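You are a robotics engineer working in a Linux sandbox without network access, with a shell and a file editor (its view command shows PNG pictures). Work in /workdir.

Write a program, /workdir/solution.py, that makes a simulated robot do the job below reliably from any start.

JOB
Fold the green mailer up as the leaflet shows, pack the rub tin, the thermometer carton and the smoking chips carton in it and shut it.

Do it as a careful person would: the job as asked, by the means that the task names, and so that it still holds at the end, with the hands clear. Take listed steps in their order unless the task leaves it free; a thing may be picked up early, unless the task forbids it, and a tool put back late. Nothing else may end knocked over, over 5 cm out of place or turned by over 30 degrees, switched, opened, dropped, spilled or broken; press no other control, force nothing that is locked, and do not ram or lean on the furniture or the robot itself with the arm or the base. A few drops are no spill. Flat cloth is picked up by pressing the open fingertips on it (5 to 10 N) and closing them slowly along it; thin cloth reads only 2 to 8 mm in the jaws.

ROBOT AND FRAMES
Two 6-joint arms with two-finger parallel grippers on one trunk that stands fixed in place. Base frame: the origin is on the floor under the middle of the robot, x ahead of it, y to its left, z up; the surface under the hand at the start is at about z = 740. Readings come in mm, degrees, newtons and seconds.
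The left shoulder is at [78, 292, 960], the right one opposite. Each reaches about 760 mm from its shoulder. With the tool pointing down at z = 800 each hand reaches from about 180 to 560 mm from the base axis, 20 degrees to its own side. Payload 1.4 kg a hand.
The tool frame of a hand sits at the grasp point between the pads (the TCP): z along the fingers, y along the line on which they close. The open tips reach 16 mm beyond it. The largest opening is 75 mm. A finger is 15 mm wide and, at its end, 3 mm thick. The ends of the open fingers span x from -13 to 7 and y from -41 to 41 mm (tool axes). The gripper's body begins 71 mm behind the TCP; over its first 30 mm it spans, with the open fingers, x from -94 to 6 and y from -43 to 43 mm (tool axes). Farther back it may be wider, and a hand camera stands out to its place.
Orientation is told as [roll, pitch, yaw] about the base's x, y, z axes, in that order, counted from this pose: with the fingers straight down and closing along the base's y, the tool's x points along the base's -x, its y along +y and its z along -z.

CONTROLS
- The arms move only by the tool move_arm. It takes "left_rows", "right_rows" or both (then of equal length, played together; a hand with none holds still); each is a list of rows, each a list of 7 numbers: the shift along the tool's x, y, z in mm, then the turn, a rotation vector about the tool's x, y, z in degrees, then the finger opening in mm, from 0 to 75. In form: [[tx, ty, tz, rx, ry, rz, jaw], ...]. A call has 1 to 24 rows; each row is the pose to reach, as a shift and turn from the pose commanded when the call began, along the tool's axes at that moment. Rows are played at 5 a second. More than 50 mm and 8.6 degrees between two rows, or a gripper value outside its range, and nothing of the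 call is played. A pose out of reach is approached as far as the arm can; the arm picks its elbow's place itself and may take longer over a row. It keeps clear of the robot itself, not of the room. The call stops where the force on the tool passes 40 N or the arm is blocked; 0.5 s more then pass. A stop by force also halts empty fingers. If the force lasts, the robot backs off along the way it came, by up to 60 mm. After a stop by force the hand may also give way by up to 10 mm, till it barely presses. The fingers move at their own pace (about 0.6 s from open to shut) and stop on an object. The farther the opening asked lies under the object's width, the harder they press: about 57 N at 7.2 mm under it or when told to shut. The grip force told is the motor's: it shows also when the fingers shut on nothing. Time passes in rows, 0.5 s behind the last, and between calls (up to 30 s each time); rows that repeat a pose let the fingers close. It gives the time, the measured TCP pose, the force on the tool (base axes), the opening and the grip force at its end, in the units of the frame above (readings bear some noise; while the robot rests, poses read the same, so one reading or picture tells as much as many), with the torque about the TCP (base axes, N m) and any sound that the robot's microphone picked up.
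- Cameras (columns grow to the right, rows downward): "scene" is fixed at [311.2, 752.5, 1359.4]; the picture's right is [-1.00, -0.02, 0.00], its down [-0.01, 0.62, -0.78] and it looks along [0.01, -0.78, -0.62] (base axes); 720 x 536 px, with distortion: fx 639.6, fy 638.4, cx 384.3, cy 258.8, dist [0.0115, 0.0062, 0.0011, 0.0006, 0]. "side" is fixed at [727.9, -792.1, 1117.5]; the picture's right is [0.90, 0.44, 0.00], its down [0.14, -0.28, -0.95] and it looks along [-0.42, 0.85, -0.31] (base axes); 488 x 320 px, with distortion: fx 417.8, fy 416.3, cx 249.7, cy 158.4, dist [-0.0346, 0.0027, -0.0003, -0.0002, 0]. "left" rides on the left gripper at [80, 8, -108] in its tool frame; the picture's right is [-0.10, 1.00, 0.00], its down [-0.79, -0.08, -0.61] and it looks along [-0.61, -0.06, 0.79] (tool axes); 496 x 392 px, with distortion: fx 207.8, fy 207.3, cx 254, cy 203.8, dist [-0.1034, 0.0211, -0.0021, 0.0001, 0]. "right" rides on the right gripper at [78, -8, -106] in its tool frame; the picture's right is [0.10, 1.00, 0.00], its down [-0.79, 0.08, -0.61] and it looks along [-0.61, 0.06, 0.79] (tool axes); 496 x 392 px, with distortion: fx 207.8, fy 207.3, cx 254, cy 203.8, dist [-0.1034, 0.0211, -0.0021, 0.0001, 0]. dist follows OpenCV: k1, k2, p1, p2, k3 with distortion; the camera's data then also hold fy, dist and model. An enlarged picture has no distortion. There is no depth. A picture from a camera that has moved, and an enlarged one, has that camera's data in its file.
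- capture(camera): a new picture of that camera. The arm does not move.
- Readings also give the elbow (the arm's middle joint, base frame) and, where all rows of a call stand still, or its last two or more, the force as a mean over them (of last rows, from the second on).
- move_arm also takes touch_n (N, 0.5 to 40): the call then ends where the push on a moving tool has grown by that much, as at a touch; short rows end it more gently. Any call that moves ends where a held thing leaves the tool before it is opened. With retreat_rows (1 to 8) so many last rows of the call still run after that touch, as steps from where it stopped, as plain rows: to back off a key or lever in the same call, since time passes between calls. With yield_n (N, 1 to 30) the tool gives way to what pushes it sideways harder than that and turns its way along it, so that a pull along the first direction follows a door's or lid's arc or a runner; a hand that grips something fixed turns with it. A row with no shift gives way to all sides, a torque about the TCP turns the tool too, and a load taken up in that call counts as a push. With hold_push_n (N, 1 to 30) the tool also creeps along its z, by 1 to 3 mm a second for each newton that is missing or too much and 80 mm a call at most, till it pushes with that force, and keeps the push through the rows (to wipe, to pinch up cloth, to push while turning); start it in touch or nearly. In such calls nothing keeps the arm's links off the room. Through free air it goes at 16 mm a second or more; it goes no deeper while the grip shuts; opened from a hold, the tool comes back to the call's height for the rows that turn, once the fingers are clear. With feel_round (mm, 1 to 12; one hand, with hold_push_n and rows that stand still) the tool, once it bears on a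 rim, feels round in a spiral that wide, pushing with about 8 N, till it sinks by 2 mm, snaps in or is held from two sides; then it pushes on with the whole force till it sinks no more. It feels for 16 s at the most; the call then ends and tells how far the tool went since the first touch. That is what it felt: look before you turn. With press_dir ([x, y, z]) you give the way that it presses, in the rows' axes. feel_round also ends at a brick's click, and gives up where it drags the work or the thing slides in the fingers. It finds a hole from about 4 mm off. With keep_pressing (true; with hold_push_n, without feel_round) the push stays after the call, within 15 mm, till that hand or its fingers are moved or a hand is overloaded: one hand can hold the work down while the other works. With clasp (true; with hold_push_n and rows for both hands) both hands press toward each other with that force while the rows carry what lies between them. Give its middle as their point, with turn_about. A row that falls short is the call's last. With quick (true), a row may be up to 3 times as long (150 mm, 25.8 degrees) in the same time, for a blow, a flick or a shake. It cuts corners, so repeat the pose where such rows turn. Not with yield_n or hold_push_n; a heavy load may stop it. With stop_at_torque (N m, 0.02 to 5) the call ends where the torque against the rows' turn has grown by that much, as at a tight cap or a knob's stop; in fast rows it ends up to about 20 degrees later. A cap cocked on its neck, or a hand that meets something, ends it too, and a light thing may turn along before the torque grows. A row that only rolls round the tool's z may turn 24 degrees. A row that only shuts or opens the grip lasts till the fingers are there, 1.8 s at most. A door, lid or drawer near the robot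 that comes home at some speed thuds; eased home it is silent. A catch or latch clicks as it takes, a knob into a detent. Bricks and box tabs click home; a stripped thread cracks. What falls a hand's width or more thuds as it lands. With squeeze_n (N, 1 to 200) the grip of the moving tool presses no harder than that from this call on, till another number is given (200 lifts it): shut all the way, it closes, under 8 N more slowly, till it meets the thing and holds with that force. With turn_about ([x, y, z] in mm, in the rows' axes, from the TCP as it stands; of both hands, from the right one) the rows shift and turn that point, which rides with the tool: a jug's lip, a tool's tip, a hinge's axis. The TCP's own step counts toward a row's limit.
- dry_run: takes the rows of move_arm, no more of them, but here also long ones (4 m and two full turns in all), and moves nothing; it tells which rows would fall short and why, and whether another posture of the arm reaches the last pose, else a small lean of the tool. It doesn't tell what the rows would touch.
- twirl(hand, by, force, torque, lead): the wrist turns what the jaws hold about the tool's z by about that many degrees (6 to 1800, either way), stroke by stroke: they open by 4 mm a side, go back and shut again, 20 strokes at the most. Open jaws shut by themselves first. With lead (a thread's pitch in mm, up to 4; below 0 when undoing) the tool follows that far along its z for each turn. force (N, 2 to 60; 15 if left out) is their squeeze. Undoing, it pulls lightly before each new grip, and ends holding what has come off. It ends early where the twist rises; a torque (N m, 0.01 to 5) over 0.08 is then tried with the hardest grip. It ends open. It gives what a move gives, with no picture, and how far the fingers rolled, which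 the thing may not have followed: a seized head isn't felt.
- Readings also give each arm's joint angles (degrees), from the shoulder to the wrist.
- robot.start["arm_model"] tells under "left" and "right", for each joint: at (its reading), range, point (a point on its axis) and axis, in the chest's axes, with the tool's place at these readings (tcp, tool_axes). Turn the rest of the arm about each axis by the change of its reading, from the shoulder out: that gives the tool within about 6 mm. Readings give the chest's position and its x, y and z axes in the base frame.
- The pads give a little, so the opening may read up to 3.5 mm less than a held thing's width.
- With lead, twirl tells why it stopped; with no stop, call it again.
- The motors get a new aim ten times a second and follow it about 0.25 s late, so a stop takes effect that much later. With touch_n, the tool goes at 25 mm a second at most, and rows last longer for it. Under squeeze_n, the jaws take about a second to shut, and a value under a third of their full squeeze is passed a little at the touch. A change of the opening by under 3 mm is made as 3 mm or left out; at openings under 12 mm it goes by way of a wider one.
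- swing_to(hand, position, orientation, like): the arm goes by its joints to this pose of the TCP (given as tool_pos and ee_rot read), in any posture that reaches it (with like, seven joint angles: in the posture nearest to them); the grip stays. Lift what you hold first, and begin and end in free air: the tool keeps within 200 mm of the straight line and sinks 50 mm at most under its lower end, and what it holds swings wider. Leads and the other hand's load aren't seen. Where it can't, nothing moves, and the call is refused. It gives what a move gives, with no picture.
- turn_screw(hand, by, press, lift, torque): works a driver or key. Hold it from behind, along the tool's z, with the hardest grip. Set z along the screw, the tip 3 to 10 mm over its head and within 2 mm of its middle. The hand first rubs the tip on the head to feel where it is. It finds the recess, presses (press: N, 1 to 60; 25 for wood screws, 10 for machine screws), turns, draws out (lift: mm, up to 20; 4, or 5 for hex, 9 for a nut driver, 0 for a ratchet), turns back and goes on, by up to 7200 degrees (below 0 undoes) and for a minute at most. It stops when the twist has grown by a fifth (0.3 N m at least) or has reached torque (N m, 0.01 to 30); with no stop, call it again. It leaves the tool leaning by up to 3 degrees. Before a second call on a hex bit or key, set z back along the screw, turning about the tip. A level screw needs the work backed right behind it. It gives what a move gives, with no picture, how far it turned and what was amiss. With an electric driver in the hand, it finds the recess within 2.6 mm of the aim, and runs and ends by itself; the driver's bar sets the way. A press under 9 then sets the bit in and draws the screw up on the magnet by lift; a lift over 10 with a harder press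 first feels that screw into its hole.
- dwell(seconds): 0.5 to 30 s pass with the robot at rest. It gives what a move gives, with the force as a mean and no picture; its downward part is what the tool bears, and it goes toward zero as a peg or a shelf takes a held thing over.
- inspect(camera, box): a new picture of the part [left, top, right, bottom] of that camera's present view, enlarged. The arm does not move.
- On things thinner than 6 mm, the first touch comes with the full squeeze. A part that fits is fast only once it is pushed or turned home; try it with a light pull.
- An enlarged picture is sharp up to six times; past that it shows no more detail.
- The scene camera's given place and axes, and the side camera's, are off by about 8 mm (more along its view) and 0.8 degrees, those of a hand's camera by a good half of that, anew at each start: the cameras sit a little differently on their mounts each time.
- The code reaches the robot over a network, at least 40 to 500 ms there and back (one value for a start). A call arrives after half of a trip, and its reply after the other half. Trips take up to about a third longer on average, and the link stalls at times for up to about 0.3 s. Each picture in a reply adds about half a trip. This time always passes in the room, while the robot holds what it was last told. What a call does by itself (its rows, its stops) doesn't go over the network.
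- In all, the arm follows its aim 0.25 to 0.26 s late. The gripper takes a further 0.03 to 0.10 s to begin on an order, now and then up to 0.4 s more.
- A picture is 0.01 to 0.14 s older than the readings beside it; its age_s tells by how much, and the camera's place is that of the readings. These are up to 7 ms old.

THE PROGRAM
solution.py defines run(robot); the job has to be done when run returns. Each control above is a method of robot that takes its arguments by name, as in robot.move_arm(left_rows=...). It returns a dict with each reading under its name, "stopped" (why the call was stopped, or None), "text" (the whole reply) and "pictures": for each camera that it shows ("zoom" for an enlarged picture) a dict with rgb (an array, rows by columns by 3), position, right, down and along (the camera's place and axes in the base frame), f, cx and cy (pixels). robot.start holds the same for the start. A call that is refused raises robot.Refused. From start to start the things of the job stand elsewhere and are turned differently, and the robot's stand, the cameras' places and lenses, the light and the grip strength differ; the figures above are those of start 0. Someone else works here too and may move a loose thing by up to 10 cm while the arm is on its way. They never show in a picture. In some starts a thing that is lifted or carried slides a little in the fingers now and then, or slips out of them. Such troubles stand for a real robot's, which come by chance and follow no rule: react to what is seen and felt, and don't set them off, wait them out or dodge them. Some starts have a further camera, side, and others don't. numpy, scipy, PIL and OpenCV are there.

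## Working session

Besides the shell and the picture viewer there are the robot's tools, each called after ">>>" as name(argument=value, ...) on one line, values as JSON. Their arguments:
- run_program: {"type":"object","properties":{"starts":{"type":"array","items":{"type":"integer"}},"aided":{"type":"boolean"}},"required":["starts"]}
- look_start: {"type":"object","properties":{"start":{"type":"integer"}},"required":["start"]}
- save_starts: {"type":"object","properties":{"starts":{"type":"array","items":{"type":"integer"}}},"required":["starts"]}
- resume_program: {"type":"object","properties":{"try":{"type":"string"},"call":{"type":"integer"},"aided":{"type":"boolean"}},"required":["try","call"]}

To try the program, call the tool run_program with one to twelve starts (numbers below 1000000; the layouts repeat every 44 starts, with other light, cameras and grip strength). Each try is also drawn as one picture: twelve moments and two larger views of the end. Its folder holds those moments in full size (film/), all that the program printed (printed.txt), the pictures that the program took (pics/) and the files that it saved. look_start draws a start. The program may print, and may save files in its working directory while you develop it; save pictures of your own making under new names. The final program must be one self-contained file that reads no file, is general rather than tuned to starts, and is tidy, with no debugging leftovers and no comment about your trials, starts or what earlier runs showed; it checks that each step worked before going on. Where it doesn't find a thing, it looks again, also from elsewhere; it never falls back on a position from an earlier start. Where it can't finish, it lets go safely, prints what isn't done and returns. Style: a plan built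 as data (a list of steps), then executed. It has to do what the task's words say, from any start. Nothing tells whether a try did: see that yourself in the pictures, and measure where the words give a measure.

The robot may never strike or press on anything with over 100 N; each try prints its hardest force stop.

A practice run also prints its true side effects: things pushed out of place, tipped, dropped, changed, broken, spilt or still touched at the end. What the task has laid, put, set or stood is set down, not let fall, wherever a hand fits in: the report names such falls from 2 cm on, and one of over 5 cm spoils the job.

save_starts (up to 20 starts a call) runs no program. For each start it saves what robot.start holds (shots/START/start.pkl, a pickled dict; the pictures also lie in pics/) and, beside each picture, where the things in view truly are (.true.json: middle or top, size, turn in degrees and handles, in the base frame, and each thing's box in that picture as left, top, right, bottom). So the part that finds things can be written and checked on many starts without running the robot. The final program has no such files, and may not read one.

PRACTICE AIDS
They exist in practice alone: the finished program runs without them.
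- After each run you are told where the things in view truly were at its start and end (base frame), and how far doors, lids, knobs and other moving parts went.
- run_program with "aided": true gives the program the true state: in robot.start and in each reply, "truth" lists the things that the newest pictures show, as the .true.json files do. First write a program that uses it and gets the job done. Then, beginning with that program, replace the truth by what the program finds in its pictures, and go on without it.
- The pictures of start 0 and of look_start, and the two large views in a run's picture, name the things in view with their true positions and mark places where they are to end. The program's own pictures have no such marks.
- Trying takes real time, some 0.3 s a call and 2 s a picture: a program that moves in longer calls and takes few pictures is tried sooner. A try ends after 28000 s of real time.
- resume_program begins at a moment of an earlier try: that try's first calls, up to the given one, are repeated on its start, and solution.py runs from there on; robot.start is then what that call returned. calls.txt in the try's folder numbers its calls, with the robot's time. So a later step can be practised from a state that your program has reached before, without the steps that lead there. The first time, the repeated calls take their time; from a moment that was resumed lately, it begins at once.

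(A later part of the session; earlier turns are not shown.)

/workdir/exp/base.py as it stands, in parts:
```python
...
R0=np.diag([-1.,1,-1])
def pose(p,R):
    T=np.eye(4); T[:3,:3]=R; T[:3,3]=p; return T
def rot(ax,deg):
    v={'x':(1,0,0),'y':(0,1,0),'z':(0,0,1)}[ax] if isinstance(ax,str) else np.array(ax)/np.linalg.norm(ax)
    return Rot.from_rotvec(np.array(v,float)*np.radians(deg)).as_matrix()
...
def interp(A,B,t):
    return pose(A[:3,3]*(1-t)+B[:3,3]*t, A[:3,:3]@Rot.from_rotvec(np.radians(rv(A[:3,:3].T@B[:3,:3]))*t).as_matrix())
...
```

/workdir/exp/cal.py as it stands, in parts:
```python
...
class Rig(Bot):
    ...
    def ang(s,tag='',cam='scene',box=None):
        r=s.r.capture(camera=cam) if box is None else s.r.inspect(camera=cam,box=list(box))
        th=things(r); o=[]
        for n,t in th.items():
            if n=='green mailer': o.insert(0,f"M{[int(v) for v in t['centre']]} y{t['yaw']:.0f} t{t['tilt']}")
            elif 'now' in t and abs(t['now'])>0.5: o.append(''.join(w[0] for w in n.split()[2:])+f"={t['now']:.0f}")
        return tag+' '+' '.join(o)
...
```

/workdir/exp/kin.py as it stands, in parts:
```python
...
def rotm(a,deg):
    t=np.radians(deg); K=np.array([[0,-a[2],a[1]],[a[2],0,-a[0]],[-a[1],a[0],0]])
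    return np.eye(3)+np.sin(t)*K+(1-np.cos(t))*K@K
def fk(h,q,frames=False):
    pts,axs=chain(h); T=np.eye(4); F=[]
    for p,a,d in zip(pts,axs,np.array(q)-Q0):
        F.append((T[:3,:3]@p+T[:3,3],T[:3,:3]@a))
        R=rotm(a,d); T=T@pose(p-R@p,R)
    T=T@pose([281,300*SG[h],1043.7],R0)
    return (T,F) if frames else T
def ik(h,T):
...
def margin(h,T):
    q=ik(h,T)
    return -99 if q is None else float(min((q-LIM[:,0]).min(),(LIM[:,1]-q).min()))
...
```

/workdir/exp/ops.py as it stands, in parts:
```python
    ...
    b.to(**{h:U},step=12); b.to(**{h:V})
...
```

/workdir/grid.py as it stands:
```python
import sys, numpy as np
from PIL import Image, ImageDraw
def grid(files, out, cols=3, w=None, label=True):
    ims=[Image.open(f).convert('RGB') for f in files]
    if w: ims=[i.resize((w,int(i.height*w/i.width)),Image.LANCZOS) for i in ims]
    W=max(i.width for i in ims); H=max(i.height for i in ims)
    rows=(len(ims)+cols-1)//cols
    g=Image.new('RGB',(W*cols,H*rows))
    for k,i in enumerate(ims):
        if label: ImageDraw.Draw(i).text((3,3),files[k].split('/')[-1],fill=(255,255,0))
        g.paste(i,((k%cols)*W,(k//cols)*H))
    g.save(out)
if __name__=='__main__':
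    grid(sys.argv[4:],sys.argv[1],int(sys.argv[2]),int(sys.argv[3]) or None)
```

```bash
cd /workdir && d=$(ls -d runs/* | tail -1); echo $d; cat $d/log.txt; python3 grid.py v/a.png 3 488 $(ls $d/pics/*side.png | head -9)
```

```text
runs/022_start16
pin l tip [-56.7  -5.4   2.5] e [49.9 79.7 58. ] F [-1.3 -2.  24.1] w 0.0
  fix right 914 [-1.2  0.4  3.8] [ 0.1 -0.1  0.2]
  aim [-1.1 -0.3  8.8]
  aim [-0.3 -0.   8.3]
  down r tip [109.3  46.    6.6] e [-2.   2.2 12.7] F [-0.1 -1.8  4.2] w 74.9 [109.1 122.3   1.7]
  shut r tip [108.5  45.2   3. ] e [-6.7 16.2 65.7] F [-0.9 -1.4 23.2] w 72.7  M[384, 6, 741] y-92 t0
   18 r tip [109.   40.3   0.2] e [-22.2  58.8  56.5] F [-1.2  1.  23.1] w 70.8  M[384, 6, 741] y-92 t0 rbe=9 bw=19
   33 r tip [110.6  37.8  -2.1] e [-33.7  80.4  61.6] F [-0.5  0.2 23.4] w 69.6  M[384, 6, 741] y-92 t0 rbe=10 bw=35
   48 r tip [111.9  38.4  -3.9] e [-42.3  88.4  72.8] F [-1.3 -0.3 24.3] w 68.0  M[384, 6, 741] y-92 t0 rbe=10 bw=51
r tip [107.7  45.2   2.5] e [-15.5  28.5  28.8] F [0.9 0.4 8.2] w 74.5  M[384, 6, 741] y-92 t0 bw=13
r tip [170.  159.8  15.6] e [0.  1.8 3.6] F [ 0.4 -2.6  1.6] w 18.1  M[384, 6, 741] y-92 t0 bw=13
SAVED g t 49.8
r tip [100.6 180.4   9.3] e [10.6  2.4 -0.7] F [ 2.6 -1.2  1.3] w 0.0  M[390, 7, 741] y-89 t0 rlw=3 bw=18 l=-1
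35 r tip [ 93.1 156.9  51.9] e [  8.1  -4.  -20.1] F [ 1.3  1.8 -3.7] w 0.0  M[392, 7, 741] y-87 t0 rlw=24 bw=34 l=-1  M[392, 7, 741] y-87 t0 rlw=24 bw=34 l=-1
60 r tip [ 92.7 123.1  91.3] e [  7.7   2.2 -20.3] F [ 0.3  3.  -4. ] w 0.0  M[392, 7, 741] y-87 t0 rlw=44 bw=51 l=1  M[392, 7, 741] y-87 t0 rlw=44 bw=51 l=1
95 r tip [ 86.3  47.2 130.8] e [ 1.3  2.1 -0.6] F [-0.9  1.1 -0.8] w 0.0  M[392, 7, 741] y-87 t0 bw=16 rlw=32  M[392, 7, 741] y-87 t0 bw=16 rlw=32
r tip [ 84.1 157.4  73. ] e [-0.9 -3.5  1.1] F [-0.1 -2.3  1.3] w 0.0 l tip [-52.2   2.5   3. ] e [49.6 82.9 60.6] F [-1.4 -1.4 22.9] w 0.0  M[392, 7, 741] y-87 t0 rlw=32 bw=16 l=-1
hold l tip [-204.4   -6.8    0.5] e [17.4 37.8 33.7] F [-0.2 -3.  19.5] w 59.6
 M[389, 9, 742] y-87 t0 rlw=32 l=-1 bw=17
SAVED h t 71.9
90 r tip [ 86.4  58.2 128.2] e [ 1.4  1.7 -3.3] F [ 0.2  1.  -1.1] w 0.0  M[389, 9, 742] y-87 t0 rlw=32 bw=17  M[389, 9, 742] y-87 t0 rlw=32 bw=17
120 r tip [ 84.5  -8.  117.1] e [-0.5  1.2  0.5] F [0.5 1.4 0.1] w 0.0  M[389, 9, 742] y-87 t0  M[389, 9, 742] y-87 t0
150 r tip [ 86.1 -57.2  73.8] e [1.1 1.4 3. ] F [ 1.  -0.4  0.2] w 0.0  M[389, 9, 742] y-87 t0  M[389, 9, 742] y-87 t0
165 r tip [ 86.  -71.3  43.5] e [1.  1.5 3.5] F [ 0.6 -0.3  0. ] w 0.0  M[389, 9, 742] y-87 t0  M[389, 9, 742] y-87 t0
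175 r tip [ 84.5 -76.4  20.5] e [-0.5  1.2  2.7] F [ 0.8  2.3 -0.8] w 0.0  M[389, 9, 742] y-87 t0  M[389, 9, 742] y-87 t0
r tip [ 84.1  98.9 123.6] e [-0.9 -1.8  1.7] F [ 0.5 -3.2 -0.5] w 0.0 l tip [-199.1   -6.8    3.4] e [17.1 37.4 34.2] F [-0.3 -3.6 19.9] w 59.6  M[389, 9, 742] y-87 t0 rlw=32 bw=17 l=-1
 M[389, 9, 742] y-87 t0 rlw=32  M[389, 9, 742] y-87 t0 rlw=32
SAVED i t 92.2
```

View /workdir/v/a.png

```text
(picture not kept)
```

```bash
cd /workdir
cat > exp/model.py <<'E'
def _mir(P): return [(-x,y) for x,y in P[::-1]]
def _sym(P): return P+_mir(P)
# name: parent, hinge point, outward direction, outline in the flat blank
PANELS={'base':(None,None,None,_sym([(93.2,-51.5),(93.2,51.5)])),
 'fw':('base',(0,-51.5),(0,-1),_sym([(90,-123),(90,-51.5)])),
 'bw':('base',(0,51.5),(0,1),_sym([(90,51.5),(90,122.5)])),
 'l':('bw',(0,122.5),(0,1),_sym([(82,122.5),(82,222.2)])),
 'tf':('l',(0,222.2),(0,1),_sym([(77.7,222.2),(77.2,268.4),(75.7,276),(71.4,282.7),(65,287),(57.3,288.6)]))}
for _s,_n in ((1,'r'),(-1,'l')):
    for _k,_par,_x,_P in (('fe','fw',90,[(90,-121.3),(112.6,-119.6),(137.5,-105.5),(137.5,-59),(133.8,-55.1),(90,-55.1)]),
      ('be','bw',90,[(90,55.1),(133.8,55.1),(137.5,59),(137.5,105.5),(112.6,119.6),(90,121.3)]),
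      ('lw','l',82,[(82,125.2),(96.7,128.4),(110.4,134.8),(127.8,148.7),(144.2,168.8),(144.2,194.8),(82,217.3)]),
      ('ow','base',93.2,[(93.2,-53),(164.3,-53),(164.3,53),(93.2,53)]),
      ('wt',_n+'ow',164.3,[(164.3,-49.2),(171.2,-49),(171.2,49),(164.3,49.2)]),
      ('iw',_n+'wt',171.2,[(171.2,-49),(240.5,-45.9),(240.5,45.9),(171.2,49)])):
        PANELS[_n+_k]=(_par,(_s*_x,0),(_s,0),_P if _s>0 else _mir(_P))
def frames(ang):
    F={'base':np.eye(4)}
    for n,(par,p,u,_) in PANELS.items():
        if par:
            R=rotm(np.array([u[1],-u[0],0.]),ang.get(n,0)); c=np.array([*p,1.5]); F[n]=F[par]@pose(c-R@c,R)
    return F
E
cat > check.py <<'E'
# offline clearance checker: hand point cloud against panels, table, shelf and the other hand
import numpy as np,cv2
for f in ('base','kin','vis','model'): exec(open(f'/workdir/exp/{f}.py').read())
def cloud(jaw):
    P=[];L=[]
    for z in np.r_[16:-60:-4.]:
        x0=np.interp(z,[-60,-50,-35,16],[-95,-95,-58,-5.5]); t=np.interp(z,[-60,-53,-12,16],[26,26,6.5,3.2])
        for x in np.linspace(x0,6.5,int((6.5-x0)/7)+2):
            for s in (-1,1):
                for y in (0,t): P.append([x,s*(jaw/2+y),z]); L.append('tip' if z>2 else 'finger')
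    for x in np.linspace(-95,6,11):
        for y in np.linspace(-42,42,9):
            for z in (-60,-71,-83):
                if z!=-71 or x in(-95,6) or abs(y)==42: P.append([x,y,z]); L.append('plate')
    for z in np.r_[-90:-200:-12.]:
        for a in np.r_[0:6.28:.4]: r=29 if z>-140 else 36; P.append([-44+r*np.cos(a),r*np.sin(a),z]); L.append('wrist')
    for x in np.r_[-10:80:10.]: P.append([x,0,-117]); L.append('stick')
    for x in (76,98):
        for y in (-19,0,19):
            for z in (-106,-128): P.append([x,y,z]); L.append('cam')
    return np.array(P,float),np.array(L)
SPH=np.random.default_rng(0).normal(size=(40,3)); SPH/=np.linalg.norm(SPH,axis=1)[:,None]
def body(h,T,jaw,B):
    P,L=cloud(jaw); P=P@T[:3,:3].T+T[:3,3]; q=ik(h,B@T)
    if q is not None:
        F=fk(h,q,True)[1]; iB=np.linalg.inv(B); j4,el=[(iB@np.r_[F[i][0],1])[:3] for i in (3,2)]
        for t in (0,.25,.5): P=np.vstack([P,j4+(el-j4)*t+SPH*38]); L=np.r_[L,['arm']*len(SPH)]
    return P,L,q
def pdist(P,F,poly):
    Q=(P-F[:3,3])@F[:3,:3]; A=np.array(poly,float); D=np.roll(A,-1,0)-A
    t=np.clip(((Q[:,None,:2]-A)*D).sum(2)/(D*D).sum(1),0,1); d=np.linalg.norm(Q[:,None,:2]-A-t[...,None]*D,axis=2).min(1)
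    cr=D[:,0]*(Q[:,None,1]-A[:,1])-D[:,1]*(Q[:,None,0]-A[:,0]); d[(cr>=0).all(1)|(cr<=0).all(1)]=0
    return np.hypot(d,Q[:,2]-1.5)-1.5
def Bat(bx=385,by=0,yaw=-90): return pose([bx,by,740],rot('z',yaw))
def check(hands,ang,B=None,lim=8,tag='',quiet=False):
    B=Bat() if B is None else B; Fs=frames(ang); o=[]; C={}
    for h,(T,jaw) in hands.items():
        P,L,q=body(h,T,jaw,B); C[h]=(P,L); m=margin(h,B@T)
        o.append(f"{h[0].upper()}"+(f" q{np.round(q).astype(int).tolist()}" if q is not None and (m<8 or not quiet) else '')+(' !!LIMIT' if m<3 else ''))
        W=P@B[:3,:3].T+B[:3,3]
        D={n:pdist(P,Fs[n],PANELS[n][3]) for n in PANELS}; D['table']=P[:,2]
        D['shelf']=np.linalg.norm(np.maximum(np.c_[W[:,0]-170,np.abs(W[:,2]-842)-28,np.abs(W[:,1])-420],0),axis=1)-10
        for n,d in D.items():
            k=d[L!='tip'].argmin(); 
            if d[L!='tip'][k]<lim and not(L[L!='tip'][k]=='finger' and n in('table','base') and d[L!='tip'][k]>2): o.append(f"{n}:{L[L!='tip'][k]}={d[L!='tip'][k]:.0f}")
    if len(C)==2:
        d,i=cKDTree(C['left'][0]).query(C['right'][0]); k=d.argmin()
        if d[k]<30: o.append(f"HANDS {C['left'][1][i[k]]}-{C['right'][1][k]}={d[k]:.0f}")
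    print(tag,' '.join(o)); return C
def draw(hands,ang,B=None,views=((0,89),(0,10),(90,5)),S=0.9,size=420):
    B=Bat() if B is None else B; Fs=frames(ang); ims=[]
    for az,el in views:
        R=rot('x',el-90)@rot('z',-az); im=np.full((size,size,3),255,np.uint8)
        px=lambda P: np.int32(((np.array(P)-[0,0,70])@R.T)[:,:2]*[S,-S]+size/2)
        for n,F in Fs.items(): cv2.polylines(im,[px([(F@[x,y,1.5,1])[:3] for x,y in PANELS[n][3]])],True,(0,130,0),1,16)
        for h,(T,jaw) in hands.items():
            for u in px(body(h,T,jaw,B)[0]): cv2.circle(im,tuple(map(int,u)),1,(200,0,0) if h=='left' else (0,0,200),-1)
        ims.append(im)
    return np.hstack(ims)
TIP=np.array([0.5,0,16.])
def hand(p,az,tilt,xaz,pt=TIP):
    R=rot([-np.sin(np.radians(az)),np.cos(np.radians(az)),0],-tilt)@rot('z',xaz)@R0
    return pose(np.array(p,float)-R@np.array(pt,float),R)
def cs(a): return np.cos(np.radians(a)),np.sin(np.radians(a))
E
cat >> exp/ops.py <<'E'
def wing_grasp(s,th,w,psi=15,g=42,wp=None,r=128,back=0):
    c,sn=cs(th); er=np.array([0,c,sn]); n=np.array([0,-sn,c]); X=np.array([s,0,0.])
    eo=lambda w: X*cs(w)[0]+n*cs(w)[1]
    z=-eo(w)*cs(psi)[0]+er*cs(psi)[1]; x=-(er*cs(psi)[0]+eo(w)*cs(psi)[1])
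    return pose(np.array([82*s,51.5,1.5])+r*er+g*eo(w if wp is None else wp)-back*z,np.stack([x,np.cross(z,x),z],1))
E
cat > tmp1.py <<'E'
from check import *
src=open('exp/ops.py').read(); exec(src[src.index('def wing_grasp'):])
for psi in (15,30):
  for th,w in ((25,20),(45,20),(70,15),(90,10),(110,0),(130,-8),(150,-15),(172,-22)):
    check({'left':(wing_grasp(-1,th,w,psi),3)},{'bw':th,'llw':w},tag=f'{psi} {th}')
E
python3 tmp1.py
```

```text
15 25 L q[2, 59, 99, -43, 27, 38] llw:finger=-0
15 45 L q[2, 53, 115, -71, 27, 36] llw:finger=-0
15 70 L q[2, 59, 122, -115, 23, 42] !!LIMIT llw:finger=-0 liw:cam=5 table:cam=8
15 90 L q[1, 68, 119, -151, 19, 53] !!LIMIT llw:finger=-0 liw:cam=-1 table:cam=2
15 110 L q[1, 75, 100, 167, 15, 87] !!LIMIT llw:finger=-0 liw:cam=-1 table:cam=-5
15 130 L q[1, 70, 96, 128, 16, 117] !!LIMIT llw:finger=-0 liw:cam=2 table:cam=2
15 150 L q[2, 59, 107, 89, 19, 138] !!LIMIT llw:finger=-0
15 172 L q[4, 49, 125, 43, 24, 155] !!LIMIT llw:finger=-0
30 25 L q[3, 63, 109, -77, 39, 54] llw:finger=-0 low:cam=6 lwt:cam=4 liw:cam=5 table:cam=7
30 45 L q[3, 63, 117, -104, 39, 53] !!LIMIT llw:finger=-0 low:cam=2 lwt:cam=-1 liw:cam=1 table:cam=-1
30 70 L q[3, 73, 114, -140, 35, 58] !!LIMIT llw:finger=-0 low:cam=0 lwt:cam=0 liw:cam=1 table:cam=-15
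30 90 L q[2, 80, 106, -166, 32, 67] !!LIMIT llw:finger=-0 lwt:cam=8 liw:cam=0 table:arm=-20
30 110 L q[2, 84, 89, 169, 29, 87] !!LIMIT llw:finger=-0 lwt:cam=5 liw:cam=1 table:arm=-26
30 130 L q[2, 82, 83, 144, 29, 103] !!LIMIT llw:finger=-0 lwt:cam=8 liw:cam=2 table:cam=-17
30 150 L q[3, 73, 89, 114, 30, 118] !!LIMIT llw:finger=-0 table:cam=-2
30 172 L q[5, 61, 104, 77, 32, 133] !!LIMIT llw:finger=-0 liw:plate=7
```

```bash
cd /workdir && ls exp runs && cat mk.sh
```

```text
exp:
base.py
cal.py
e1.py
e10.py
e2.py
e3.py
e4.py
e5.py
e6.py
e7.py
e8.py
e9.py
kin.py
model.py
ops.py
vis.py

runs:
004_start26
005_start6
006_start16
006_start60
007_start6
008_start16
009_start16
010_start16
011_start16
012_start0
012_start11
013_start60
014_start16
015_start16
016_start16
017_start16
018_start16
019_start16
020_start16
021_start16
022_start16
#!/bin/bash
cat "$@" > solution.py; python3 -m py_compile solution.py
```

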